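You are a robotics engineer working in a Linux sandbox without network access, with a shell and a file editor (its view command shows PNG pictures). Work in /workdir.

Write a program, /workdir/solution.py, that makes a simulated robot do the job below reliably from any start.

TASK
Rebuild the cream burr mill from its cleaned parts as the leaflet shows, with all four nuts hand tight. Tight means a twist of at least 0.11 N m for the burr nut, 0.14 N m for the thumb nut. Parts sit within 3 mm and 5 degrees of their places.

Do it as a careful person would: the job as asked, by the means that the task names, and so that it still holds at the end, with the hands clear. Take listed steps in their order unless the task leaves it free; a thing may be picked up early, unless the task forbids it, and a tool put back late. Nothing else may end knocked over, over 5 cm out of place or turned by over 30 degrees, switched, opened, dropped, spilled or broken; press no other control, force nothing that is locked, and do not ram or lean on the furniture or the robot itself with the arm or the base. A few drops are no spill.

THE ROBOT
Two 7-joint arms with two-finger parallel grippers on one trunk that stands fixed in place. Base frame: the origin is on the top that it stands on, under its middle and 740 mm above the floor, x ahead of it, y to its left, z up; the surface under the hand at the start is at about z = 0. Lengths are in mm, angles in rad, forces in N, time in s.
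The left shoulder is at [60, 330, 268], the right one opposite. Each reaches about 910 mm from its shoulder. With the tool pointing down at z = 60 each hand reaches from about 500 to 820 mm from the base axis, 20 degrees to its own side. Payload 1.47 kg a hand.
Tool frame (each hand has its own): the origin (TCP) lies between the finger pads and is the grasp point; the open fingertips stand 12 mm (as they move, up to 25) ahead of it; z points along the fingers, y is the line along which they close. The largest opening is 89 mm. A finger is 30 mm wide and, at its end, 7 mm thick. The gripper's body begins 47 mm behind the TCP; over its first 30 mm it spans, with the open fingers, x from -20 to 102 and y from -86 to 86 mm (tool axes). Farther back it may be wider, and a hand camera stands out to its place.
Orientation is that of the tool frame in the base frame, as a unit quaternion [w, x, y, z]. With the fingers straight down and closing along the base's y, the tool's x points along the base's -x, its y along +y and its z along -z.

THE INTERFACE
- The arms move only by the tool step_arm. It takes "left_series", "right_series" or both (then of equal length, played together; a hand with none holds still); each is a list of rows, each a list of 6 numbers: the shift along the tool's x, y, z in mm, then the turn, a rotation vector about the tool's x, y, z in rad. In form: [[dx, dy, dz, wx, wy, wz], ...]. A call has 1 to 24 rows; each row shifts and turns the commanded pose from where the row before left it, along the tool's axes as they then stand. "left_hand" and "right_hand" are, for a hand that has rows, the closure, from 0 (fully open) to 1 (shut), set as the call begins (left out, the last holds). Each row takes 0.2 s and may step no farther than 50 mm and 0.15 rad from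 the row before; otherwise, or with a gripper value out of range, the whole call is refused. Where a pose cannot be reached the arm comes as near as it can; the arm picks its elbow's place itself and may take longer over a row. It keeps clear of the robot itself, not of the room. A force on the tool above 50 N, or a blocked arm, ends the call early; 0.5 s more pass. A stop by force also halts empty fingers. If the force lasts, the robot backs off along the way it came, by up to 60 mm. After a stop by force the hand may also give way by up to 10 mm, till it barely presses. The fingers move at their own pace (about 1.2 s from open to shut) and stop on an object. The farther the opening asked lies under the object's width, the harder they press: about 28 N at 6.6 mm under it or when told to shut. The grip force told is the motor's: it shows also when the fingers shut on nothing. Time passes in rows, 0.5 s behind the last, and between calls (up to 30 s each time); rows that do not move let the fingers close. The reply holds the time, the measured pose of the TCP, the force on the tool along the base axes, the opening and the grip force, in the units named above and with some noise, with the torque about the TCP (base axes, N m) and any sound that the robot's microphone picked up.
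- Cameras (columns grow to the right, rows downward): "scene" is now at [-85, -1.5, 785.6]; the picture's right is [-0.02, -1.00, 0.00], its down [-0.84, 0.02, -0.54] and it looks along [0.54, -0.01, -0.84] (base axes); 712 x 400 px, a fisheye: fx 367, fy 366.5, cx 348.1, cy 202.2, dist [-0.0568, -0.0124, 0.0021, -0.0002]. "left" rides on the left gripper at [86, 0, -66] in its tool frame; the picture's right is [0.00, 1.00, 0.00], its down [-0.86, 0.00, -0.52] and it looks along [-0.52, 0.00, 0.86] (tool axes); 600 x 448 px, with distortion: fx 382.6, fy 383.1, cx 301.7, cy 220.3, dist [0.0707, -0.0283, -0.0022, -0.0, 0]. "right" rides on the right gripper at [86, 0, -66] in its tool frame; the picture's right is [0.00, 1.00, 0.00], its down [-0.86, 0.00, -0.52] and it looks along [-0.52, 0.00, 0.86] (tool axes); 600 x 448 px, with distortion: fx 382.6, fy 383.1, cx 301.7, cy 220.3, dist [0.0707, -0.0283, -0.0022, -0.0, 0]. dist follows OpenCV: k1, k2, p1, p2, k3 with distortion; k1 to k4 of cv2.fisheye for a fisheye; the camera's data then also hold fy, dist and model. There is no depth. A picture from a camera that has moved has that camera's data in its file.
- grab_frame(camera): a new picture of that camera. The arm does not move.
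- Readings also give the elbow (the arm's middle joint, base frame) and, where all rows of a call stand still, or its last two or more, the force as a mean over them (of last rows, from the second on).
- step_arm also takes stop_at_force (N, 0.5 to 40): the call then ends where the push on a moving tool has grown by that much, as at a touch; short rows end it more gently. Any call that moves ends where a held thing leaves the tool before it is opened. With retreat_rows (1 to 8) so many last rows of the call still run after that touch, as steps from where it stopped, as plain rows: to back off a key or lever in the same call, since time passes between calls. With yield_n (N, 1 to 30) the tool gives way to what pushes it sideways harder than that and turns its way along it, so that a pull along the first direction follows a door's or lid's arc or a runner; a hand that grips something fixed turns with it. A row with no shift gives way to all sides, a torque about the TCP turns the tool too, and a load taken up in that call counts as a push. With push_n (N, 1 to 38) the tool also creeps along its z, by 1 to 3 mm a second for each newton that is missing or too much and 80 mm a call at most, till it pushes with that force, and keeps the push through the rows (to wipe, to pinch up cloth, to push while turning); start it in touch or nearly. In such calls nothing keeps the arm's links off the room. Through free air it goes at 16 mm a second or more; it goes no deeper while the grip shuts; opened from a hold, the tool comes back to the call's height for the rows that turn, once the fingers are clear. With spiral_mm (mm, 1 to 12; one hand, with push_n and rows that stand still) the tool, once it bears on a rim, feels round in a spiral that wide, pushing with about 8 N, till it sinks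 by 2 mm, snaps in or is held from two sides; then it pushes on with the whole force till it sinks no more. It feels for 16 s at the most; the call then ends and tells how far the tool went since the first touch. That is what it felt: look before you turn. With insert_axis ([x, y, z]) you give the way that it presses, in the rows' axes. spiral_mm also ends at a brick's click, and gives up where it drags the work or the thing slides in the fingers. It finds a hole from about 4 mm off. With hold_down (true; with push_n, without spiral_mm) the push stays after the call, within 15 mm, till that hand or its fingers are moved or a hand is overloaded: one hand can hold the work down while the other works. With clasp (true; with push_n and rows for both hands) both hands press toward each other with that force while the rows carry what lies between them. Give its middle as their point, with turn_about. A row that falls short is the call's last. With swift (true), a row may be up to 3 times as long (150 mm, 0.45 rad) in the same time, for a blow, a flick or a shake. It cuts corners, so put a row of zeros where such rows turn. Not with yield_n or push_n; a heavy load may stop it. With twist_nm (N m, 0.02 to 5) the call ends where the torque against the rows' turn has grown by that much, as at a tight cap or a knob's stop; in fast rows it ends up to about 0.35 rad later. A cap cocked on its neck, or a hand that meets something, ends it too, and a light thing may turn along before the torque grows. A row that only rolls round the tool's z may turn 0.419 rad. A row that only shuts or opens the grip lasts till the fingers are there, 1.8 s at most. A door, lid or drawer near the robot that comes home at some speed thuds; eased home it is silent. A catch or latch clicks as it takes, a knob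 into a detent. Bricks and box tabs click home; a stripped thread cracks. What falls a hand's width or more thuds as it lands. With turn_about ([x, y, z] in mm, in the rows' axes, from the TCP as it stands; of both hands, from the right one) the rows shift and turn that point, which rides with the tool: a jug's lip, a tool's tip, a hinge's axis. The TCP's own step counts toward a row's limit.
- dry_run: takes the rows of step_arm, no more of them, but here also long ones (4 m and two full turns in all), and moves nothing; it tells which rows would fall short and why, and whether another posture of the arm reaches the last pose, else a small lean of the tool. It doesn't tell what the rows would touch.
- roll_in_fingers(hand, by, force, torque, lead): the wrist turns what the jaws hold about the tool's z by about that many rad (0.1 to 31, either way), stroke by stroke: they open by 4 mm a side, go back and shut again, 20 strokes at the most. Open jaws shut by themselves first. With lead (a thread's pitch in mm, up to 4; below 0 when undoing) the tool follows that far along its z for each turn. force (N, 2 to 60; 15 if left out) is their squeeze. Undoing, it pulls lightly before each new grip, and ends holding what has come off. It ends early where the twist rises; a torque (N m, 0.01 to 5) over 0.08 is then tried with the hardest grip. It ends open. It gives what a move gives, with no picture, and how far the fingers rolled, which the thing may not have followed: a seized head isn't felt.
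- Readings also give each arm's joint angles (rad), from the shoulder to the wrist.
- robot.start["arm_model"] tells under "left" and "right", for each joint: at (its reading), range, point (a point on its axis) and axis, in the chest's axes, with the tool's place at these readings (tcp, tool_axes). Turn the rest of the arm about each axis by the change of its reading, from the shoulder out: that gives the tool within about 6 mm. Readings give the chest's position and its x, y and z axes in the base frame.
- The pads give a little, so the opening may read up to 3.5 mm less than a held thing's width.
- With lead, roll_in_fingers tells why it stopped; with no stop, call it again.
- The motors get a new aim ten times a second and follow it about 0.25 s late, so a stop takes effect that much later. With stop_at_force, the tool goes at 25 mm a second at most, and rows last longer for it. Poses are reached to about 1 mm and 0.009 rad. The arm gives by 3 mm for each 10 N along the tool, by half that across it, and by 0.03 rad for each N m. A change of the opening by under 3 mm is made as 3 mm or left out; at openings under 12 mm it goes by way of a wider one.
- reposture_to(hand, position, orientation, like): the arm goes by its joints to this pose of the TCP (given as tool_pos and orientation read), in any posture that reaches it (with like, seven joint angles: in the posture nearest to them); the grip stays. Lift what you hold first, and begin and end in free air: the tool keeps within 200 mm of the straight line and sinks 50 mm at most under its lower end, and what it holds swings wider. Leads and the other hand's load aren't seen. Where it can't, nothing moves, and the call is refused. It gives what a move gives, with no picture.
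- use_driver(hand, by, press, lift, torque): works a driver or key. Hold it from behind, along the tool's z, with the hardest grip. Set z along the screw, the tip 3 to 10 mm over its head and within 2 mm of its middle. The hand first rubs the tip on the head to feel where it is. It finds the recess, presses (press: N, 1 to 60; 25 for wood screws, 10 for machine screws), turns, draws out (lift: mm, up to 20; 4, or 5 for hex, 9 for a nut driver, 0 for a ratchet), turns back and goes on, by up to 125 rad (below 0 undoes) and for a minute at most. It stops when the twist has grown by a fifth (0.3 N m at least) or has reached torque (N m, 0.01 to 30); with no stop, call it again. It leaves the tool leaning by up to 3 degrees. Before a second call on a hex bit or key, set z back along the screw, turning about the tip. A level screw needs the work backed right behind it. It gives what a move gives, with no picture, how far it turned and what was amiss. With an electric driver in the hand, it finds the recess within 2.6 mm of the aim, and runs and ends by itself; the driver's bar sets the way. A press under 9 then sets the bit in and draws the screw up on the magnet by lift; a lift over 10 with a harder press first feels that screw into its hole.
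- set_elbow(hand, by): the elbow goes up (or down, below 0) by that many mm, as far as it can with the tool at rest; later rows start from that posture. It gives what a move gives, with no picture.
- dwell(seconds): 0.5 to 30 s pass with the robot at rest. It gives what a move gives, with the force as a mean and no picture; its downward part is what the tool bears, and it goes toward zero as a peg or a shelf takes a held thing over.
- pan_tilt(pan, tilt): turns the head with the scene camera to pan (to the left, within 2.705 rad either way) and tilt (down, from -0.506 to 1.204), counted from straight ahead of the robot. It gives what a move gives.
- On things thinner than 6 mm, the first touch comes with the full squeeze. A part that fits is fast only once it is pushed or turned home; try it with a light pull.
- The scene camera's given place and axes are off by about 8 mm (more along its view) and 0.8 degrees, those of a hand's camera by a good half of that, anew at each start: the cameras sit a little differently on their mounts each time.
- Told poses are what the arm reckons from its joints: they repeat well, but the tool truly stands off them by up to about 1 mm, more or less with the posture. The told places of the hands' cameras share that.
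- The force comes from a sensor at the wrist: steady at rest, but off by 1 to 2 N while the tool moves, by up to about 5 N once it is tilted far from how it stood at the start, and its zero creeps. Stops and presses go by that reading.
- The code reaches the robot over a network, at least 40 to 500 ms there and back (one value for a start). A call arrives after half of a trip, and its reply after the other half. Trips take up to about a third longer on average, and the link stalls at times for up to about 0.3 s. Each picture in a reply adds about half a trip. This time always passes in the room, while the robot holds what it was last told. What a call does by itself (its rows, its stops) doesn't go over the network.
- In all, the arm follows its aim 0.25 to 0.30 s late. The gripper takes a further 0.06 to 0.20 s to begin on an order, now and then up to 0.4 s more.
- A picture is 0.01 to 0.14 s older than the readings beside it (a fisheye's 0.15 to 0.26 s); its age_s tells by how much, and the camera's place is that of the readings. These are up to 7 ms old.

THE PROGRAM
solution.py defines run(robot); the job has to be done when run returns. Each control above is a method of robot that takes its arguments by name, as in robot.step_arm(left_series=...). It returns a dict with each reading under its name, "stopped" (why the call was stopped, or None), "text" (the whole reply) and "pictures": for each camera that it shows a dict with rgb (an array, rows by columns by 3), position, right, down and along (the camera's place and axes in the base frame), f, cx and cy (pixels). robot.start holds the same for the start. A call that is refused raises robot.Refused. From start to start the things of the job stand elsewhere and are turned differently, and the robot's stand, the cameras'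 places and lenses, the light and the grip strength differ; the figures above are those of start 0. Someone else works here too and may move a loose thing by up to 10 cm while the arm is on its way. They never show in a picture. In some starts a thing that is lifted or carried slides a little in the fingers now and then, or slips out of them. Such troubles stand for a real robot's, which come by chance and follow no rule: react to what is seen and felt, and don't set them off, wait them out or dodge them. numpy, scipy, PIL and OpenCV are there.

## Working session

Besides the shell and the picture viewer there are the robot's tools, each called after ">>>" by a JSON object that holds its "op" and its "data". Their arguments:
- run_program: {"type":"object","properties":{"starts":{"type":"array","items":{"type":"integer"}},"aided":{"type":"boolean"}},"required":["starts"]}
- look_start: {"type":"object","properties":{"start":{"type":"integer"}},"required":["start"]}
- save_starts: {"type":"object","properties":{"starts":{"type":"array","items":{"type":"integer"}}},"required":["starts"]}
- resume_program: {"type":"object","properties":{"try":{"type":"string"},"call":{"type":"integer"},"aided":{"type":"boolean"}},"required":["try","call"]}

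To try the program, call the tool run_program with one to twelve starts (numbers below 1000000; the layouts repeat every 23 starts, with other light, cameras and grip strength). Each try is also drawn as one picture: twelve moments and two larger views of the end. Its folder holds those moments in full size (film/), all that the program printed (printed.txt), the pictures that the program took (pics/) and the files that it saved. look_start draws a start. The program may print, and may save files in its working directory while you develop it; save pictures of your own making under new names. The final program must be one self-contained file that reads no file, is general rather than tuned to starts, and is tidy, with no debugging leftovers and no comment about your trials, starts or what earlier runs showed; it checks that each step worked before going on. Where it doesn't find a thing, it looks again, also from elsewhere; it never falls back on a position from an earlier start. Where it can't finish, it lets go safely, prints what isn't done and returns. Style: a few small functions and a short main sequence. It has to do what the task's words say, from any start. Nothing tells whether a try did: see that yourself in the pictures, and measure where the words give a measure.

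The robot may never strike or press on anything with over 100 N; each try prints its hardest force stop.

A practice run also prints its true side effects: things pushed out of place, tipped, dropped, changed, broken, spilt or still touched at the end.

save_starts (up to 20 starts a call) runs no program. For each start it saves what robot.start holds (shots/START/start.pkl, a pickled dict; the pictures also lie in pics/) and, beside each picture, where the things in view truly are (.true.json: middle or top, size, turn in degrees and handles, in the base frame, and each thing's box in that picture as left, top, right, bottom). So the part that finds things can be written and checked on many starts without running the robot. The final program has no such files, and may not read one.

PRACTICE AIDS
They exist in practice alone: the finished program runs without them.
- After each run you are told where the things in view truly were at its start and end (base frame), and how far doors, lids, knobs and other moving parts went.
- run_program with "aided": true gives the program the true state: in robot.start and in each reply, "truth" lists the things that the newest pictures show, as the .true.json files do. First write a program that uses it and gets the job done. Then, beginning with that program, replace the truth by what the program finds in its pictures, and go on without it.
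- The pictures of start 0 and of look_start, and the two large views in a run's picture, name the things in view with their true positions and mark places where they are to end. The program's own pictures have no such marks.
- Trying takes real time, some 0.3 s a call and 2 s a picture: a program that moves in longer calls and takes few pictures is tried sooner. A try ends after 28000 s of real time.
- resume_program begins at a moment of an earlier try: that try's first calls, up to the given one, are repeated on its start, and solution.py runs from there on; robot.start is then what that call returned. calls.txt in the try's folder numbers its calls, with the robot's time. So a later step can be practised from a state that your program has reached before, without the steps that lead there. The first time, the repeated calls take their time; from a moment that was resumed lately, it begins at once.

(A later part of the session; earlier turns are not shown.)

```bash
cd /workdir; cat src/g_match.py src/h_survey.py src/i_find.py src/j_plan.py
```

```text
# ---------------------------------------------------------------- matching shapes to pictures

ON_TABLE = np.array([20.0, 20.0, 0.0, 0.0, 0.0, 0.3])  # how far a pose may be off, along and about its axes
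MOUNT_PLAY = np.array([3.0, 3.0, 4.5, 0.005, 0.005, 0.005])
FINGER_OUTLINE = np.array([  # straight pieces of an open finger's outline as its camera sees it, in the tool frame
    [(14.3, 52.15, 0), (14.3, 52.15, 8)], [(14.3, 47.7, 10.5), (14.3, 50.3, 10.5)],
    [(-9.7, 44.4, 10.16), (8.3, 44.4, 10.16)], [(-14.7, 44.4, -5), (-14.7, 44.4, 7)]])


def fingers(position, axes, gap):
    """A hand's fingers as a thing, to tell what they hide."""
    tip, inner = fingertip(gap), gap / 2
    parts = [(15, 0, 8, tip - 70, tip - 1), (11, 0, 14.5, tip - 70, tip - 12), (15, 0, 30, tip - 75, tip - 50)]
    prisms = [slab(x, *sorted([side * (inner + a), side * (inner + b)]), low, high)
              for side in (-1, 1) for x, a, b, low, high in parts]
    return Thing(Kind("fingers", 60, 70, prisms), position, axes)


class HandPicture(Picture):
    """A picture by a hand's camera; it is blind where the fingers or the robot's other parts (as balls) show."""

    def __init__(self, data, mount, hand, fingers, robot):
        super().__init__(data, mount)
        self.hand, self.told_place, self.fingers, self.robot = hand, fingers.at(EYE), fingers, robot

    @cached_property
    def blind(self):
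        return self.covered([self.fingers], 5) | self.behind(self.robot)


def mount_from_fingers(pictures):
    """How a hand's camera sits on its mount, from the dark outline that its open fingers leave in all its pictures."""
    light = np.percentile([p.soft.mean(-1) for p in pictures], 75, 0)
    dark = light < np.percentile(light[-120:], [8, 55]) @ (0.6, 0.4)
    outside = cv2.GaussianBlur(np.where(dark, 0.5 - distance_to(~dark), distance_to(dark) - 0.5).astype(float), (0, 0), 1)
    points = np.linspace(FINGER_OUTLINE[:, 0], FINGER_OUTLINE[:, 1], 8).reshape(-1, 3)
    points = pictures[-1].fingers.at(np.vstack([points, points * (1, -1, 1)]))

    def misses(x):
        return np.r_[map_coordinates(outside, pictures[-1].project(points, x * MOUNT_PLAY).T[::-1], order=1, mode="nearest"), x]

    fit = least_squares(misses, np.zeros(6), loss="soft_l1")
    if np.percentile(np.abs(fit.fun[:-6]), 85) > 1.2:
        raise Trouble("the fingers do not show clearly")
    return fit.x * MOUNT_PLAY


def drawn(picture, thing):
    """The thing's edge points that should show: in its own frame, in the picture, and their normals there."""
    eye = picture.camera()[0]
    points, along = thing.edges(eye)
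    for screen in picture.screens:
        shown = ~screen.hides(thing.at(points), eye)
        points, along = (points[shown], along[shown]) if shown.sum() > 10 else (points, along)
    uv = picture.project(thing.at(points))
    normal = unit(picture.project(thing.at(points + 0.2 * along)) - uv)[:, ::-1] * (1, -1)
    return points, uv, normal


def doubled(normal):
    return np.stack([normal[..., 0] ** 2 - normal[..., 1] ** 2, 2 * normal[..., 0] * normal[..., 1]], -1)


def support(picture, thing):
    """How well the picture bears out the thing's edges (0 to 1), and the share of them that is in view."""
    _, uv, normal = drawn(picture, thing)
    shown = picture.shows(uv)
    ridges = (picture.sample(uv[None], picture.ridges)[0] * doubled(normal)).sum(1)
    return ridges[shown].sum() / max(shown.sum(), 1), shown.mean()


def nearest_edges(picture, thing, reach):
    """For the thing's edge points: the picture's edge across each, within reach pixels, and how clear it is."""
    points, uv, normal = drawn(picture, thing)
    steps = np.arange(-reach - 1, reach + 1.1, 0.5)
    across = uv[:, None] + steps[:, None] * normal[:, None]
    slopes = picture.sample(across, picture.slopes)
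    height = np.sqrt(np.maximum(slopes[..., 0] + (slopes[..., 1:] * doubled(normal)[:, None]).sum(-1), 0) / 2)
    before, at, after = height[:, :-2], height[:, 1:-1], height[:, 2:]
    clear = (at > before) * (at >= after) * at ** 2 / (slopes[:, 1:-1, 0] + picture.sample(uv[:, None], picture.faint))
    best = np.arange(len(uv)), (clear * np.sqrt(at) / (1 + (steps[1:-1] / reach) ** 2)).argmax(1)
    shift = steps[1:-1][best[1]] + 0.25 * ((before - after) / np.minimum(before - 2 * at + after, -1e-6))[best]
    good = picture.shows(across).all(1) & (clear[best] > 0.3)
    return points[good], (uv + shift[:, None] * normal)[good], normal[good], clear[best][good]


def fitted(thing, pictures, play, reaches=(4, 2.5, 1.5)):
    """The thing, moved till its edges lie on the pictures'."""
    scale = np.r_[play[:5], play[5] * (thing.kind.alike < 24)]
    free, x = np.diag(scale)[scale > 0], np.zeros((scale > 0).sum())

    def misses(x, found):
        moved = thing.moved(x @ free)
        return np.concatenate([((p.project(moved.at(points)) - uv) * normal).sum(1)
                               for p, (points, uv, normal, _) in zip(pictures, found)])

    for reach in reaches:
        found = [nearest_edges(p, thing.moved(x @ free), reach) for p in pictures]
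        miss, clear = misses(x, found), np.concatenate([f[3] for f in found])
        slope = np.stack([misses(x + 0.01 * step, found) - miss for step in np.eye(len(x))], 1) / 0.01
        step = np.zeros(len(x))
        for _ in range(6):
            weighted = slope.T * clear / (1 + ((miss + slope @ step) / (0.4 * reach)) ** 2) * 0.3
            step = -np.linalg.solve(weighted @ slope + np.eye(len(x)), weighted @ miss + x)
        x += step
    return thing.moved(x @ free)


def best_shift(picture, thing, centres):
    """Tries the thing with its middle at each of these pixels: the best one's support, and the thing moved there."""
    _, uv, normal = drawn(picture, thing)
    thin = slice(None, None, len(uv) // 100 + 1)
    tried = centres[:, None].astype(np.float32) + (uv - picture.project(thing.middle))[thin].astype(np.float32)
    shown = picture.shows(tried)
    scores = np.einsum("ijk,jk,ij->i", picture.sample(tried, picture.ridges), doubled(normal[thin]), shown)
    scores /= np.maximum(shown.sum(1), 0.7 * shown.shape[1])
    middle = picture.onto_level(centres[scores.argmax()], thing.middle[2])
    return scores.max(), replace(thing, place=thing.place + middle - thing.middle)


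def around(uv, reach, step=1.0):
    return level_grid(uv, reach, step).reshape(-1, 3)[:, :2]


# ---------------------------------------------------------------- looking over the table

def look_round(bot):
    pictures = []
    for pan in (-2.4, -1.2, 0.0, 1.2, 2.4):
        bot.call("pan_tilt", pan=pan, tilt=0.98)
        bot.call("dwell", seconds=0.5)
        pictures.append(bot.look("scene"))
    return pictures


def views_from_above(bot, cells, height, hands):
    """Few hand-camera postures, looking straight down, that together show these points of the table."""
    options = []
    for hand in hands:
        eyes = level_grid(SHOULDER[hand] + bot.rng.uniform(-40, 40, 3), 700, 80, height).reshape(-1, 3)
        eyes = eyes[bot.room.inside_edge(eyes) > 40]
        yaw = np.arctan2(*(eyes - SHOULDER[hand]).T[1::-1]) + PI
        axes = downward(yaw, -EYE_TILT)
        q = postures(hand, eyes - apply(axes, EYE), axes)[:, ::len(SWINGS)]
        q = q[np.arange(len(q)), np.nan_to_num(np.abs(q[..., [2, 4]]).sum(-1), nan=9).argmin(1)]
        good = np.nonzero(ordinary(q) & (np.abs(q[:, 0]) < 2.1))[0]
        for k in good[bot.space(hand, work=FAR).clearance(q[good]) > 35]:
            x, y, _ = ((cells - eyes[k]) @ turn(2, yaw[k])).T / height
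            shown = (np.abs(y) < 0.66) & (x < 0.48) & (x > -0.28)
            for thing in filter(None, (bot.leaflet, bot.mill)):
                shown[shown] = ~thing.hides(cells[shown], eyes[k])
            options.append((hand, q[k], shown))
    views, unseen = [], np.ones(len(cells), bool)
    while options:
        hand, q, shown = max(options, key=lambda o: (o[2] & unseen).sum())
        if (shown & unseen).sum() < 1 + 0.004 * len(cells):
            break
        views.append((hand, q))
        unseen &= ~shown
    return sorted(views, key=lambda v: (v[0], v[1][0]))


def photograph(bot, cells, height=430.0, hands=HANDS):
    """Pictures from above that together show these points; a view that the arm does not get to is left out."""
    pictures = []
    for hand, q in views_from_above(bot, cells, height, [hand for hand in hands if not bot.grips[hand]]):
        with suppress(Trouble):
            bot.park(other_hand(hand))
            bot.grip(hand, 89)
            bot.travel(hand, q)
            pictures.append(bot.look(hand))
    return pictures


def table_cells(room, step=30):
    """Points of the table within the arms' reach."""
    cells = level_grid(room.middle, 800, step).reshape(-1, 3)
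    near = np.min([np.linalg.norm((cells - s)[:, :2], axis=1) for s in SHOULDER.values()], 0)
    return cells[(room.inside_edge(cells) > 10) & (near < 760) & (near > 60) & (cells[:, 0] > -220)]


# ---------------------------------------------------------------- finding things

def bareness(pictures, grid, room):
    """For grid points: 1 where the table shows, down to -1 where it never does, 0 where nothing is known."""
    seen, bare = np.zeros((2, *grid.shape[:2]))
    for picture in pictures:
        uv = picture.project(grid)
        shown = picture.shows(uv) & (room.inside_edge(grid) > 10)
        if shown.sum() > 500:
            tints = picture.sample(uv, tint(picture.soft))
            seen += shown
            bare += shown * (tints[..., 0] > table_tint(tints[shown])[0] - 0.13)
    return np.minimum(4 * bare / np.maximum(seen, 1) - 1, 1) * (seen > 0)


def find_large(kind, pictures, room, former=None, step=5.0):
    """Finds the mill or the leaflet by the patch of table that it covers, then by its edges."""
    grid = level_grid(room.middle, 800, step)
    bare, foot = bareness(pictures, grid, room), kind.prisms[0].corners
    middle, half = (foot.max(0) + foot.min(0)) / 2 * (1, 1, 0), np.ptp(foot, axis=0)[:2] / 2
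    guesses = []
    for yaw in np.arange(60) * PI / 60:
        outside = (np.abs(level_grid((0, 0), step * int(kind.radius / step + 20), step) @ turn(2, yaw))[..., :2] - half).max(-1)
        fit = cv2.filter2D(bare, -1, np.clip(outside / 5, -1, 1) * (outside < 20), borderType=cv2.BORDER_CONSTANT)
        guesses.append((fit.max(), yaw, grid[np.unravel_index(fit.argmax(), fit.shape)]))
    _, yaw, place = max(guesses, key=lambda guess: guess[0])
    ways = [Thing(kind, place - turn(2, a) @ (middle + (x * half[0], 0, 0)), turn(2, a))
            for a in (yaw, yaw + PI) for x in (0, -0.15, 0.15)]
    if kind is LEAFLET:  # its stand is alike from both sides, but its print faces the work
        ways = [way for way in ways if (room.middle - way.place) @ way.axes[:, 1] < 60]
    pictures = sorted(pictures, key=lambda p: -support(p, ways[0])[1])[:4]
    ways = [fitted(way, pictures, ON_TABLE, reaches=(12, 8, 6, 4, 2.5)) for way in ways + [former] if way]
    return max(ways, key=lambda way: sum(np.prod(support(p, fitted(way, [p], ON_TABLE, reaches=(6, 3)))) for p in pictures))


def hide(pictures, thing):
    for picture in pictures:
        picture.blind |= picture.covered([thing], 8)


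def blobs(picture, room):
    """A mask for each patch of sharp edges on the table, with its gaps filled."""
    blind = picture.blind | picture.mapped(lambda uv: room.inside_edge(picture.onto_level(uv, 0.0)) < 20)
    sharp, clear = picture.sharp() & ~blind, ~grown(blind, 6)
    outlines = cv2.findContours(grown(sharp, 3).astype(np.uint8), cv2.RETR_EXTERNAL, cv2.CHAIN_APPROX_SIMPLE)[0]
    masks = (cv2.fillConvexPoly(np.zeros(sharp.shape, np.uint8), cv2.convexHull(o), 1) > 0 for o in outlines if len(o) > 10)
    return [mask for mask in masks if (mask & sharp & clear).sum() > 30]


def explained(picture, thing, region):
    """The share of the sharp edges in a region that are the thing's own."""
    own = np.zeros(region.shape, bool)
    uv = picture.project(thing.at(thing.edges(picture.camera()[0], 0.4)[0]))
    x, y = np.round(uv[picture.shows(uv)]).astype(int).T
    own[y, x] = True
    region = region & ~picture.blind
    edges = np.linalg.norm(picture.ridges[region], axis=-1) ** 3
    return edges[grown(own, 2)[region]].sum() / (edges.sum() + 5)


def colour_match(picture, thing):
    """How well (0 to 1) the colour where the thing shows is that of its kind."""
    away = np.where(picture.blind, np.inf, distance_to(picture.covered([thing])))
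    own, round_it = picture.soft[away == 0], picture.soft[(away > 8) & (away < 20)]
    if min(len(own), len(round_it)) < 10:
        return 0.0
    own, round_it, usual = own.mean(0), np.median(round_it, 0), np.array(thing.kind.colour)
    colour = np.r_[tint(own) - tint(round_it), np.log((own.mean() + 8) / (round_it.mean() + 8))]
    return np.exp(-0.5 * (((colour - usual) / ((0.08, 0.05, 0.45) + np.abs(usual) * (0.35, 0.25, 0))) ** 2).sum())


def best_stance(picture, thing, centres):
    """The thing standing, in any turn, at that one of these pixels where the picture bears it out best."""
    tries = [best_shift(picture, thing.turned(yaw), centres) for yaw in np.arange(24 // thing.kind.alike) * PI / 12]
    tries = [t for _, t in sorted(tries, key=lambda t: -t[0])[:3]]
    if len(tries) > 1 and np.linalg.norm(thing.place - picture.camera()[0]) < 250:
        tries = [max((best_shift(picture, t.turned(yaw), around(picture.project(t.middle), 4))
                      for yaw in np.linspace(-0.18, 0.18, 13)), key=lambda t: t[0])[1] for t in tries]
    return max((fitted(t, [picture], ON_TABLE, reaches=(2.5, 1.5)) for t in tries), key=lambda t: support(picture, t)[0])


def matched(picture, kind, blob):
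    """The kind standing where it best fits a blob, and how well (0 to 1) it does."""
    pixels = np.argwhere(blob)[:, ::-1]
    thing = Thing(kind, picture.onto_level(pixels.mean(0), kind.height / 2) * (1, 1, 0))
    size = picture.covered([thing]).sum() / len(pixels)
    if not 0.04 < size < 2.5 or size > 0.4 and colour_match(picture, thing) < 0.002:
        return 0.0, thing
    centres = pixels[(pixels.sum(1) % 2 == 0) & (distance_to(~blob)[blob] > min(0.3 * np.sqrt(size * len(pixels)), 12) - 3)]
    thing = best_stance(picture, thing, np.vstack([centres[::len(centres) // 2000 + 1], pixels.mean(0)]))
    edges, shown = support(picture, thing)
    return edges * min(shown / 0.8, 1) * explained(picture, thing, blob) * colour_match(picture, thing), thing


def in_view(picture, thing):
    return picture.shows(picture.project(thing.at(np.vstack([p.corners for p in thing.kind.prisms])))).mean()


def overlap(a, b):
    return apart(a, b) < 0.6 * (a.kind.radius + b.kind.radius)


def find_parts(pictures, room, wanted, known, any_stance):
    """The best matches for the wanted kinds (a Counter) that do not stand where a known thing does."""
    kinds = [stance for kind in wanted for stance in stances(kind)[:1 + any_stance]]
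    sightings = [matched(p, kind, blob) for p in pictures for blob in blobs(p, room) for kind in kinds]
    sightings, rated = [s for s in sightings if s[0] > 0.06], []
    for _, thing in sightings:
        same = [(score, t) for score, t in sightings if t.kind is thing.kind and apart(t, thing) < 10]
        chances = max(len(same), sum(in_view(p, thing) > 0.8 for p in pictures))
        scores, things = zip(*same)
        place = np.average([t.place for t in things], 0, np.square(scores))
        rated.append((sum(scores) / (chances + 0.3), replace(things[np.argmax(scores)], place=place)))
    sites = []
    for score, thing in sorted(rated, key=lambda r: -r[0]):
        if not any(overlap(thing, t) for t in known):
            site = next((site for site in sites if overlap(thing, site["first"])), None)
            if site is None:
                sites.append(site := {"first": thing})
            site.setdefault(thing.kind.proper, (score, thing))
    slots = list(wanted.elements())
    scores = np.array([[site.get(kind, (0,))[0] for kind in slots] for site in sites]).reshape(-1, len(slots))
    return [sites[i][slots[j]][1] for i, j in zip(*linear_sum_assignment(-scores)) if scores[i, j] > 0.11]


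# ---------------------------------------------------------------- choosing hand, hold and way

MARGINS = (6.0, 0.0, -6.0)  # of room round the arm: the wider ones are tried first
BACK_OFF = 70.0  # how far from a part on the table the hand begins its straight approach


@dataclass
class Reach:
    """A way to get a hand over a thing: its cost, the thing turned as it suits, and the posture to come by."""
    cost: float
    hand: str = None
    hold: Hold = None
    thing: Thing = None
    posture: np.ndarray = None


def opening(width):
    return min(width + 18, 89)


def best_reach(bot, hand, hold, things, rise, space, margin, extra=0.0):
    grip = hold.grip(things[0].kind) if hold else bot.grips[hand]
    positions, axes = (np.array(x) for x in zip(*(tool_for(thing, grip) for thing in things)))
    back = -BACK_OFF * axes[:, :, 2] if rise is None else rise * UP
    line = np.stack([positions + share * back for share in (1.0, 0.5, 0.0)], 1)
    failed = [q for q in bot.shunned[hand] if np.linalg.norm((tool_pose(hand, q)[0] - things[0].place)[:2]) < 100]
    cost, k, posture = best_posture(space, line, axes[:, None], bot.joints(hand), failed, margin + 7 * len(failed), extra)
    return Reach(cost) if k is None else Reach(cost, hand, hold, things[k], posture)


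def reach_table(bot, hand, hold, part, margin, turns=None):
    """For taking a part from the table, or setting it down there."""
    turns = np.arange(part.kind.alike) * 2 * PI / part.kind.alike if turns is None else turns
    space = bot.space(hand, opening(hold.gap(part.kind) if hold else bot.gap(hand)), [part], part.place)
    return best_reach(bot, hand, hold, [part.turned(a) for a in turns], None, space, margin)


def safe_height(bot):
    """A height at which a part's foot passes over the mill and all that is on it."""
    return 20 + max(thing.place[2] + thing.kind.height for thing in [bot.mill] + bot.mounted)


def reach_seat(bot, hand, hold, step, margin):
    seats = [step.seated(bot.mill).turned(a) for a in hold.turns]
    space = bot.space(hand, step.kind.width + 8, [bot.mill] + bot.mounted, seats[0].place)
    askew = 2 * np.abs(hold.turns) * (np.ptp(hold.turns) < 1)
    rise = max(safe_height(bot) - step.seat[2], step.kind.height - step.kind.tips + 25)
    return best_reach(bot, hand, hold, seats, rise, space, margin, askew)


def leaning_holds(kind):
    """Holds for a part that is only to be moved on the table; the chute may also be taken by its ends."""
    pitches = (0.0, -0.3, 0.3, -0.55, 0.55, -0.8, -1.0)
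    yaws, tips = (0.0,) if kind.alike == 24 else (PI / 2, -PI / 2), 1.5 * (kind in (SPACER, BURR_NUT))
    holds = [Hold(yaw, 8 * np.sign(pitch) * (kind is not CHUTE), pitch, tips=tips) for pitch in pitches for yaw in yaws]
    return holds + [Hold(yaw, 8 * np.sign(pitch), pitch, width=46, tips=1)
                    for pitch in pitches[1:5] for yaw in (0.0, PI) if kind is CHUTE]


def free_spots(bot, part):
    """Places on the table with room for the part, those on its way to the mill first."""
    spots = level_grid(bot.room.middle, 800, 40).reshape(-1, 3)
    feet = [(0, 0), *(shoulder[:2] for shoulder in SHOULDER.values())]
    room = np.min([block_distance(spots, blocks_of(bot.things)), block_distance(spots, bot.mill.blocks()) - 55,
                   cdist(spots[:, :2], feet).min(1) - 170, bot.room.inside_edge(spots) - 40], 0) - part.kind.radius
    way = np.linalg.norm(spots - part.place, axis=1) + 0.3 * np.linalg.norm(spots - bot.mill.place, axis=1)
    return spots[room > 25][np.argsort((way - 3 * np.minimum(room, 70))[room > 25])]


def relay_spot(bot, take, then):
    """Where the part that take picks up can be set down so that then's hand gets it with then's hold."""
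    kind = take.thing.kind
    spots = [spot for spot in free_spots(bot, take.thing)
             if all(230 < np.linalg.norm((spot - SHOULDER[r.hand])[:2]) < 700 for r in (take, then))]
    for spot in spots[:30]:
        for yaw in bot.rng.permutation(np.arange(max(8 // kind.alike, 1)) * PI / 4):
            there = Thing(kind, spot, turn(2, yaw))
            leave = reach_table(bot, take.hand, take.hold, there, 14.0)
            if leave.cost < 2.5 and reach_table(bot, then.hand, then.hold, there, 14.0).cost < 2.5:
                return leave
    return None


def cheapest(reaches):
    """The best of the reaches that are found with the widest margin; reaches is a function of that."""
    for margin in MARGINS:
        found = [reach for reach in reaches(margin) if reach.hand]
        if found:
            return sorted(found, key=lambda reach: reach.cost + 1.5 * abs(reach.hold.pitch))
    return []


def best_of(reaches):
    if not reaches:
        raise Trouble("no hand gets at it")
    return reaches[0]


def seat_reaches(bot, step):
    return cheapest(lambda margin: [reach_seat(bot, hand, hold, step, margin) for hand in HANDS for hold in step.holds])


def table_reaches(bot, part, holds):
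    return cheapest(lambda margin: [reach_table(bot, hand, hold, part, margin) for hand in HANDS for hold in holds])


def plan(bot, part, step):
    """How to take the part, and where to: its seat, or a spot on the table if no hand can take it straight there."""
    seats = seat_reaches(bot, step)
    for margin in MARGINS if seats else ():
        direct = [(reach_table(bot, seat.hand, seat.hold, part, margin), seat) for seat in seats]
        if any(take.hand for take, _ in direct):
            return min(direct, key=lambda pair: pair[0].cost + pair[1].cost)
        takes = [reach_table(bot, hand, hold, part, margin) for hand in HANDS for hold in leaning_holds(part.kind)]
        for take in sorted((t for t in takes if t.hand), key=lambda t: t.cost + 1.5 * abs(t.hold.pitch))[:4]:
            leave = relay_spot(bot, take, min(seats, key=lambda seat: seat.cost))
            if leave:
                return take, leave
    bot.shunned = {hand: [] for hand in HANDS}
    raise Trouble("no hand gets at it")


MILL_HOLDS = [hold for angle in STUD_ANGLES for hold in shifted(angle, 5.0, (0.0,))]  # by its ring, between the studs


def crowding(mill):
    """How much too close the mill's seats stand to an arm's base; in front of the mill the hand needs most room."""
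    seats, bases = mill.at([step.seat for step in STEPS]), np.array(list(SHOULDER.values()))
    return (np.where(seats[:, 2] < 100, 175, 150) - cdist(seats[:, :2], bases[:, :2]).min(1)).max()


def distance_from(mill, things):
    foot = MILL.prisms[0].foot
    return block_distance(mill.at(strung(foot, np.roll(foot, -1, 0), 5)[0]), blocks_of(things)).min()


def roomier_place(bot):
    """The mill, shifted by a little so that it is less crowded; if it can be, where no part is in its way."""
    places = [bot.mill.moved(np.r_[38 * way, 0, 0, 0]) for way in CIRCLE]
    places = [mill for mill in places if distance_from(mill, [bot.leaflet]) > 25 and np.linalg.norm(mill.place) > 200]
    return min(places, key=lambda mill: crowding(mill) + 8 * (distance_from(mill, bot.loose) < 20), default=bot.mill)
```

```bash
cd /workdir; cat src/k_hand.py
```

```text
# ---------------------------------------------------------------- taking parts and setting them down

IN_FINGERS = np.array([0.3, 0.3, 1.5, 0.0, 0.0, 0.02])


def close_look(bot, hand, part):
    """A picture of a part at the fingers, with what may stand before it."""
    picture = bot.look(hand)
    picture.blind = picture.covered([picture.fingers], 5)
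    near = [t for t in [bot.mill] + bot.mounted + bot.loose
            if apart(t, part) < t.kind.radius + 90 and t.place[2] + t.kind.height > part.place[2]]
    picture.screens = [t for t in near if t.kind is not part.kind or apart(t, part) > 9]
    return picture


@contextmanager
def working(bot, reach, away=None):
    """Takes the hand to where its work begins; whatever happens then, it ends by drawing straight back as far."""
    hand, (start, axes) = reach.hand, tool_pose(reach.hand, reach.posture)
    away, there = -axes[:, 2] if away is None else away, False
    try:
        bot.park(other_hand(hand), reach.thing.place)
        bot.travel(hand, reach.posture)
        there = True
        yield
    except Blocked:
        bot.shunned[hand].append(reach.posture)
        raise
    finally:
        for _ in range(3 * there):
            here = bot.pose(hand)[0]
            if (start - here) @ away < 3 or not bot.slide(hand, here + (start - here) @ away * away, stop_at_force=10):
                break
            let_go(bot, hand)


def let_go(bot, hand):
    bot.grip(hand, min(bot.gap(hand) + 8, 89))
    bot.grips[hand] = None


def squeeze(bot, hand, width):
    bot.grip(hand, width - 9)
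    if abs(bot.gap(hand) - width) > 2.5:
        bot.grip(hand, max(width, bot.gap(hand)) + 8)
        bot.grips[hand] = None
        raise Trouble("it is not between the fingers")


def check_held(bot, hand):
    if not bot.grips[hand] or bot.now[f"{hand}_gripper_force"] < 5:
        bot.grips[hand] = None
        raise Trouble("it has slipped out of the fingers")


def spotted(bot, hand, part, reach, any_stance=False):
    """The part where the hand's camera shows it, within reach pixels of where it was thought to be."""
    picture = close_look(bot, hand, part)
    if support(picture, part)[1] < 0.3:
        return part
    centres = around(picture.project(part.middle), reach)
    seen = best_stance(picture, part, centres)
    for kind in set(stances(part.kind.proper)) - {part.kind} if any_stance else ():
        other = best_stance(picture, Thing(kind, part.place), centres)
        if support(picture, other)[0] > 1.3 * support(picture, seen)[0] + 0.03:
            seen = other
    if support(picture, seen)[0] < 0.12 or colour_match(picture, seen) < 0.002:
        raise Trouble("it is not where it was")
    period = 2 * PI / seen.kind.alike
    return seen.turned(np.round(wrap(part.yaw - seen.yaw) / period) * period)


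def take(bot, part, reach):
    """Picks a part up from the table."""
    hand, seen, hold = reach.hand, reach.thing, reach.hold
    bot.last_seen = part.place
    bot.grip(hand, opening(hold.gap(part.kind)))
    with working(bot, reach):
        bot.loose.remove(part)
        for back in (max(part.kind.height - (hold.tips or part.kind.tips), 10) + 8, 0.0):
            seen = spotted(bot, hand, seen, 25, any_stance=back > 0)
            if seen.kind is not part.kind or apart(seen, part) > 12 or abs(wrap(seen.yaw - reach.thing.yaw)) > 0.3:
                bot.loose.append(seen)
                raise Trouble("it stands otherwise than it seemed")
            position, axes = tool_for(seen, hold.grip(part.kind))
            bot.settle(hand, position - (back + 3) * axes[:, 2], axes)
        bot.slide(hand, position, axes, step=1.5, stop_at_force=4)
        seen = spotted(bot, hand, seen, 6)
        squeeze(bot, hand, hold.gap(part.kind))
        position, axes = bot.pose(hand)
        seen = replace(seen, place=seen.place + (position - seen.place) @ axes[:, 1] * axes[:, 1])
        with suppress(Trouble):
            seen = spotted(bot, hand, seen, 8)
        bot.holds(hand, seen)
    check_held(bot, hand)


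def as_shown(picture, part):
    """The held part, moved where the picture clearly shows it so: slid in the fingers, or tipped between them."""
    pin, pads = picture.fingers.axes[:, 1] @ part.axes, UP * (part.kind.tips + part.kind.height) / 2
    play = IN_FINGERS + 0.03 * np.r_[0, 0, 0, np.abs(pin)]
    slid = [fitted(part.moved((0, 0, -drop, 0, 0, 0)), [picture], IN_FINGERS, (2.5, 1.5)) for drop in np.arange(-4.5, 10, 1.5)]
    tipped = [fitted(part.moved(np.r_[np.cross(pads, pin), pin] * angle), [picture], play, (2.5, 1.5, 1.5))
              for angle in np.r_[-6:0, 1:7] * 0.05 if part.kind.radius > 20]
    best = max(slid + tipped, key=lambda t: support(picture, t)[0] - 0.04 * (t in tipped))
    unmoved = support(picture, fitted(part, [picture], 0.2 * IN_FINGERS, (1.5, 1.5)))[0]
    return best if support(picture, best)[0] > max(0.22, 1.35 * unmoved + 0.03) else part


def check_grip(bot, hand):
    """Makes sure that the part is still in the fingers and measures how it sits there; gives the picture."""
    check_held(bot, hand)
    picture = close_look(bot, hand, bot.held(hand))
    bot.holds(hand, as_shown(picture, bot.held(hand)))
    return picture


def lower(bot, hand, height, force=4):
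    """Lowers the held part gently till it bears on something or its foot is at this height; gives its foot's height."""
    bot.slide(hand, bot.pose(hand)[0] + (height - bot.held(hand).place[2]) * UP, step=1.5, stop_at_force=force)
    return bot.held(hand).place[2]


def bring(bot, hand, thing):
    """Moves the held part through free air till it stands as this thing does."""
    bot.settle(hand, *tool_for(thing, bot.grips[hand]))


def raised(thing, height):
    return replace(thing, place=np.r_[thing.place[:2], height])


def set_down(bot, reach):
    hand = reach.hand
    with working(bot, reach):
        check_held(bot, hand)
        bring(bot, hand, raised(reach.thing, 14.0))
        if lower(bot, hand, -7.0) > 10:
            raise Blocked("the spot on the table is not free")
        bot.loose.append(raised(reach.thing, 0.0))
        let_go(bot, hand)


def put_aside(bot, hand):
    """Sets what the hand holds down at a free spot."""
    check_held(bot, hand)
    for spot in free_spots(bot, bot.held(hand))[:60]:
        there = Thing(bot.grips[hand].kind, spot)
        leave = reach_table(bot, hand, None, there, 14.0, turns=np.arange(12) * PI / 6)
        if leave.cost < 2.5:
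            return set_down(bot, leave)
    raise Trouble("there is no free spot for it")


def move_aside(bot, part):
    reach = best_of(table_reaches(bot, part, leaning_holds(part.kind)))
    take(bot, part, reach)
    put_aside(bot, reach.hand)


def stand_up(bot, part):
    """Takes a part that lies on its side with the hand leaning one way, and sets it down leaning the other.

    That leaves the part a little short of upright, and it tips onto its foot.
    """
    reaches = table_reaches(bot, part, [Hold(PI / 2, -4.5, 0.3)])
    if not reaches:
        return move_aside(bot, part)
    hand, itself = reaches[0].hand, part.kind.fallen
    take(bot, part, reaches[0])
    held, axes = bot.grips[hand], downward(0.0, -0.95).T
    foot, up = held.at(itself.place), axes[:, 2]
    lowest = min((held.at(prism.corners) @ up).min() for prism in part.kind.prisms)
    bot.grips[hand] = Thing(itself.kind, foot + (lowest - foot @ up) * up, axes)
    put_aside(bot, hand)


# ---------------------------------------------------------------- putting parts on the mill

NEAR_SEAT = np.array([3.0, 3.0, 3.0, 0.0, 0.0, 0.03])
DIP_IN = np.array([  # a wide part's way into a close fit: shifts along and across its lean, height over the rim, lean
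    (-2, 0, 5, 1), (-2, 0, 3, 1), (-2, 0, 1.5, 1), (-2, 0, 0.5, 1), (-2, 0, -0.3, 1),  # its low edge dips in
    (-1, 0, -0.3, 1), (0, 0.7, -0.3, 1), (0.8, -0.7, -0.3, 1), (1.3, 0, -0.3, 1), (1.3, 0, -0.5, 1),  # and meets the wall
    (1.3, 1, -1, 1), (1.3, 1, -1.3, 1), (1.3, -1, -1.7, 1), (1.3, -1, -2.1, 1), (1.3, 0.9, -2.5, 1), (1.2, 0.9, -3, 1),
    (1, -0.7, -3.5, 0.85), (0.6, 0, -4, 0.7), (0.2, 0, -4.5, 0.4), (0, 0, -5, 0.15), (0, 0, -5, 0)]) * (1, 1, 1, 0.07)


def screened(pictures, things):
    """Copies of the pictures that are blind where these things show."""
    copies = [copy(picture) for picture in pictures]
    for picture in copies:
        picture.blind = picture.blind | picture.covered(things, 8)
    return copies


def measure_mill(bot, pictures, near):
    """Measures where the mill stands, most exactly at a point in its own frame."""
    bare = screened(pictures, bot.mounted)
    mill = fitted(bot.mill, bare, NEAR_SEAT, (12, 8, 5, 3, 2, 1.5) if len(pictures) == 1 else (4, 2.5, 1.5))
    if support(bare[-1], mill)[0] < 0.1:
        raise Trouble("the mill is not where it was")
    sight = mill.at(near) - bare[-1].camera()[0]  # along which a picture tells least
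    bot.mill = replace(mill, place=mill.place - sight * mill.place[2] / min(sight[2], -50))
    bot.mill.place[2] = 0


def locate(bot, step, pictures):
    """The step's seat as the pictures show it."""
    measure_mill(bot, pictures, step.seat)
    seat = step.seated(bot.mill)
    if step.guide:
        guide = next(done.seated(bot.mill) for done in bot.done if done.kind is step.guide)
        clear = screened(pictures, [thing for thing in bot.mounted if thing.kind in (BURR_NUT, THUMB_NUT)])
        seen = best_shift(clear[0], guide, around(clear[0].project(guide.middle), 6))[1]
        seen = fitted(seen, clear, np.array([2, 2, 0.7, *[0.02 * (step.guide is TUBE)] * 2, 0.02]))
        seat.place += seen.at(step.guide.height * UP) - guide.at(step.guide.height * UP)
    return seat


def shift_mill(bot, goal):
    """Takes the bare mill by its ring and moves it just over the table."""
    reach = best_of(table_reaches(bot, bot.mill, MILL_HOLDS))
    hand, ring = reach.hand, MILL.tips * UP
    bot.grip(hand, opening(MILL.width))
    with working(bot, reach):
        for back in (45.0, 0.0):
            measure_mill(bot, [bot.look(hand)], ring)
            position, axes = tool_for(bot.mill, reach.hold.grip(MILL))
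            bot.settle(hand, position + back * UP, axes)
        squeeze(bot, hand, MILL.width)
        there = position + goal.place - bot.mill.place
        bot.follow(hand, [(point, axes) for point in np.r_[np.linspace(position, there, 14) + 3 * UP, [there + UP, there]]])
        bot.mill = raised(replace(bot.mill, place=bot.mill.place + bot.pose(hand)[0] - position), 0.0)
        bot.grip(hand, opening(MILL.width))
    measure_mill(bot, [bot.look(hand)], ring)


def aim(bot, hand, step, twist):
    """Brings the held part close over its seat, looking twice on the way; gives the seat."""
    pictures = []
    for above in (14.0, 4.0):
        pictures += screened([check_grip(bot, hand)], [bot.held(hand)])
        seat = locate(bot, step, pictures).moved((0, -3.0 * (step.kind is CHUTE), 0, 0, 0, twist))
        if bot.held(hand).place[2] > step.entry + 30:
            bring(bot, hand, raised(seat, bot.held(hand).place[2]))
        bring(bot, hand, raised(seat, step.entry + above))
    return seat


def lay_against_face(bot, hand):
    """Brings the held part's back to just off the mill's front."""
    inward = bot.mill.axes[:, 1]
    if not bot.slide(hand, bot.pose(hand)[0] + 10 * inward, step=0.5, stop_at_force=3):
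        raise Trouble("the mill's front was not felt")
    bot.slide(hand, bot.pose(hand)[0] - 0.7 * inward)


def dip_in(bot, hand, step, seat):
    """Starts a wide part in its close fit leaning, low edge first: set down flat it would catch on the rim and tip."""
    guide = next(done for done in bot.done if done.kind is step.guide)
    rim = seat.place + (guide.seat[2] + guide.kind.height - step.seat[2]) * UP
    low = unit(bot.pose(hand)[1][:, 0] * (1, 1, 0)) * (1 if bot.grips[hand].axes[0, 2] < 0 else -1)
    across, toward_wall = np.cross(UP, low), -low if step.kind.radius > guide.kind.radius else low
    poses = [tool_for(Thing(step.kind, rim + x * toward_wall + y * across + z * UP,
                            Rotation.from_rotvec(lean * across).as_matrix() @ seat.axes), bot.grips[hand])
             for x, y, z, lean in DIP_IN]
    bot.settle(hand, *poses[0])
    bot.follow(hand, poses[1:], stop_at_force=14)
    check_grip(bot, hand)
    part = bot.held(hand)
    if part.place[2] + 25 * np.sin(part.tilt) > rim[2] - 1.2:
        raise Trouble("it has caught on the rim")


def sink(bot, hand, step):
    """Lowers the part till it rests; where it bears on a rim or binds, the hand feels round for the way in."""
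    halfway = (step.entry + step.rest) / 2
    down, foot = min(step.rest + 3.5, halfway), lower(bot, hand, step.rest - 5)
    for spiral in () if step.guide else (3, 5):
        if foot < down:
            break
        before, entered = foot, foot < step.entry - 6
        bot.call("step_arm", **{f"{hand}_series": [[0.0] * 6] * 6}, push_n=8, spiral_mm=3 if entered else spiral,
                 insert_axis=(-UP @ bot.pose(hand)[1]).tolist())
        foot = lower(bot, hand, step.rest - 5)
        if entered and foot > before - 2:
            break
    check_held(bot, hand)
    if foot > down:
        check_grip(bot, hand)
    if bot.held(hand).place[2] > halfway:
        raise Trouble("it does not go in")


def insert(bot, reach, step):
    """Lowers the held part into its seat, and gives that; if it does not go in, lifts it and aims anew."""
    hand, twist, bot.at_seat = reach.hand, reach.thing.yaw - bot.mill.yaw, True
    for tries_left in (2, 1, 0):
        seat = aim(bot, hand, step, twist)
        try:
            if step.kind is CHUTE:
                lay_against_face(bot, hand)
            if step.guide:
                dip_in(bot, hand, step, seat)
            if step.press:
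                lower(bot, hand, step.rest - 5, 8)
            else:
                sink(bot, hand, step)
            return seat
        except Trouble:
            if not tries_left or not bot.grips[hand] or bot.slide(
                    hand, bot.pose(hand)[0] + (step.entry + 20 - bot.held(hand).place[2]) * UP, step=5, stop_at_force=12):
                raise


def as_seated(picture, part, highest=9.0):
    """The part where the picture shows it on the mill: it may sit high, or lean."""
    tries = [fitted(part.moved((0, 0, rise, *lean, 0)), [picture], np.array([1, 1, 2, 0.04, 0.04, 0.03]))
             for rise in np.arange(0, highest + 1, 3) for lean in np.r_[[(0, 0)], 0.05 * CIRCLE[::6, :2]]]
    return max(tries, key=lambda t: support(picture, t)[0])


def take_again(bot, reach, step):
    """Takes hold of a part that has been left on the mill, lowers it if it sits high, and gives its seat."""
    hand = reach.hand
    bot.grip(hand, step.kind.width + 10)
    seat = locate(bot, step, [bot.look(hand)]).turned(reach.thing.yaw - bot.mill.yaw)
    part = raised(seat, as_seated(close_look(bot, hand, seat), seat, step.entry - step.seat[2]).place[2])
    position, axes = tool_for(part, reach.hold.grip(step.kind))
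    bot.settle(hand, np.r_[position[:2], bot.pose(hand)[0][2]], axes)
    bot.settle(hand, position, axes)
    squeeze(bot, hand, step.kind.width)
    bot.holds(hand, part)
    bot.at_seat = True
    if not step.press and part.place[2] > step.rest + 1.5:
        sink(bot, hand, step)
    return seat


def press_home(bot, hand, step, seat):
    """Presses a push fit with the fingertips, harder each time, till the camera shows it home."""
    (gap, height), axes = step.press, bot.pose(hand)[1]
    upright, to_tool = downward(np.arctan2(-axes[0, 1], axes[1, 1])), fingertip(gap) * UP
    home = np.r_[seat.place[:2], step.seat[2] + height] + to_tool
    for tried, force in enumerate((24, 32, 38, None)):
        bot.slide(hand, np.r_[bot.pose(hand)[0][:2], home[2] + 18], upright, step=5)
        bot.grip(hand, gap)
        seen = as_seated(close_look(bot, hand, seat), seat)
        if tried and seen.place[2] < step.seat[2] + 2 and seen.tilt < 0.05:
            return
        if not force:
            raise Trouble("it does not go home")
        top = seen.at(height * UP) + to_tool
        bot.settle(hand, top + 5 * UP, upright)
        way = np.r_[np.linspace(top + 4 * UP, home - 5 * UP, 16), home - np.outer(np.arange(6, 14), UP)]
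        bot.follow(hand, [(point, upright) for point in way], stop_at_force=force)
        if bot.gap(hand) > gap + 4:
            let_go(bot, hand)


def check_seat(bot, hand, part):
    """Makes sure that the camera does not show the part clearly higher than its seat, or askew."""
    picture = close_look(bot, hand, part)
    seen, right = as_seated(picture, part), fitted(part, [picture], np.array([1, 1, 0.5, 0.01, 0.01, 0.02]))
    if ((seen.middle[2] > part.middle[2] + 3 or seen.tilt > 0.1)
            and support(picture, seen)[0] > max(0.25, 1.4 * support(picture, right)[0] + 0.05)):
        raise Trouble("it does not sit right")
    return seen, right


def fit(bot, reach, step):
    """Puts the held part in its seat; with an empty hand, finishes that for a part that was left there."""
    hand = reach.hand
    with working(bot, reach, UP):
        seat = (insert if bot.grips[hand] else take_again)(bot, reach, step)
        try:
            if step.twist:
                screw_down(bot, hand, step)
        finally:
            let_go(bot, hand)
        if step.press:
            press_home(bot, hand, step, seat)
    check_seat(bot, hand, replace(step.seated(bot.mill), axes=seat.axes))
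    bot.done.append(step)
    bot.at_seat = False


# ---------------------------------------------------------------- nuts

def free_sweep(bot, hand):
    """How far the tool may roll back and on from where it stands, for strokes as long as there is room for."""
    rolls = np.arange(-24, 25) * 0.1
    q = bot.joints(hand) + np.outer(rolls * MIRROR[hand][1], np.eye(7)[6])
    clear = bot.space(hand, bot.gap(hand) + 8, [bot.mill] + bot.mounted).clearance(q, hand_low=True)
    free = (joint_room(q) > 0.04) & (np.abs(q[:, 6]) < 2.9) & (clear > min(clear[24] - 4, 12))
    back, on = -0.1 * np.argmin(np.r_[free[23::-1], 0]), 0.1 * np.argmin(np.r_[free[25:], 0])
    return max(back, min(on - 2.4, -1.2)), min(on, max(back + 2.4, 1.2))


def roll(bot, hand, angle, pace=0.4, first=(), **options):
    """Rolls the tool about its z, clockwise from above; gives how far it went, and whether it was stopped."""
    count, before = min(int(abs(angle) / pace) + 1, 22), bot.pose(hand)[1]
    rows = [*first] + [[0, 0, 0, 0, 0, angle / count]] * count
    stopped = bot.call("step_arm", **{f"{hand}_series": rows}, **options)["stopped"]
    return wrap(Rotation.from_matrix(before.T @ bot.pose(hand)[1]).as_rotvec()[2] - angle / 2) + angle / 2, stopped


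def screw_down(bot, hand, step):
    """Turns a nut on, stroke by stroke, till two strokes in a row meet more than the twist that it needs."""
    kind, (back, on) = step.kind, free_sweep(bot, hand)
    lowest = bot.pose(hand)[0][2] - bot.held(hand).place[2] + step.seat[2]
    to_go = 2 * PI * step.thread / step.lead
    angle, firm, idle = 0.0, 0, 0.0
    while to_go > -8 * PI:
        went, snug = (0.0, True) if firm else roll(bot, hand, on - angle, twist_nm=0.12)
        if snug:
            more, tight = roll(bot, hand, np.clip(on - angle - went, 0.05, 0.8), pace=0.04, twist_nm=step.twist + 0.06)
            tight = tight or abs(bot.now[f"{hand}_ft_torque"][2] - idle) > step.twist + 0.02
            went, firm = went + more, firm + 1 if tight else 0
            if firm == 2:
                return
        to_go -= max(went, 0.5)
        down = np.clip(bot.pose(hand)[0][2] - lowest, 0, went * step.lead / (2 * PI))
        roll(bot, hand, back - angle - went, first=([0.0] * 6, [0, 0, down, 0, 0, 0]),
             **{f"{hand}_hand": 1 - (kind.width + 8) / 89})
        angle, idle = back, bot.now[f"{hand}_ft_torque"][2]
        squeeze(bot, hand, kind.width)
    raise Trouble("it does not come tight")
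```

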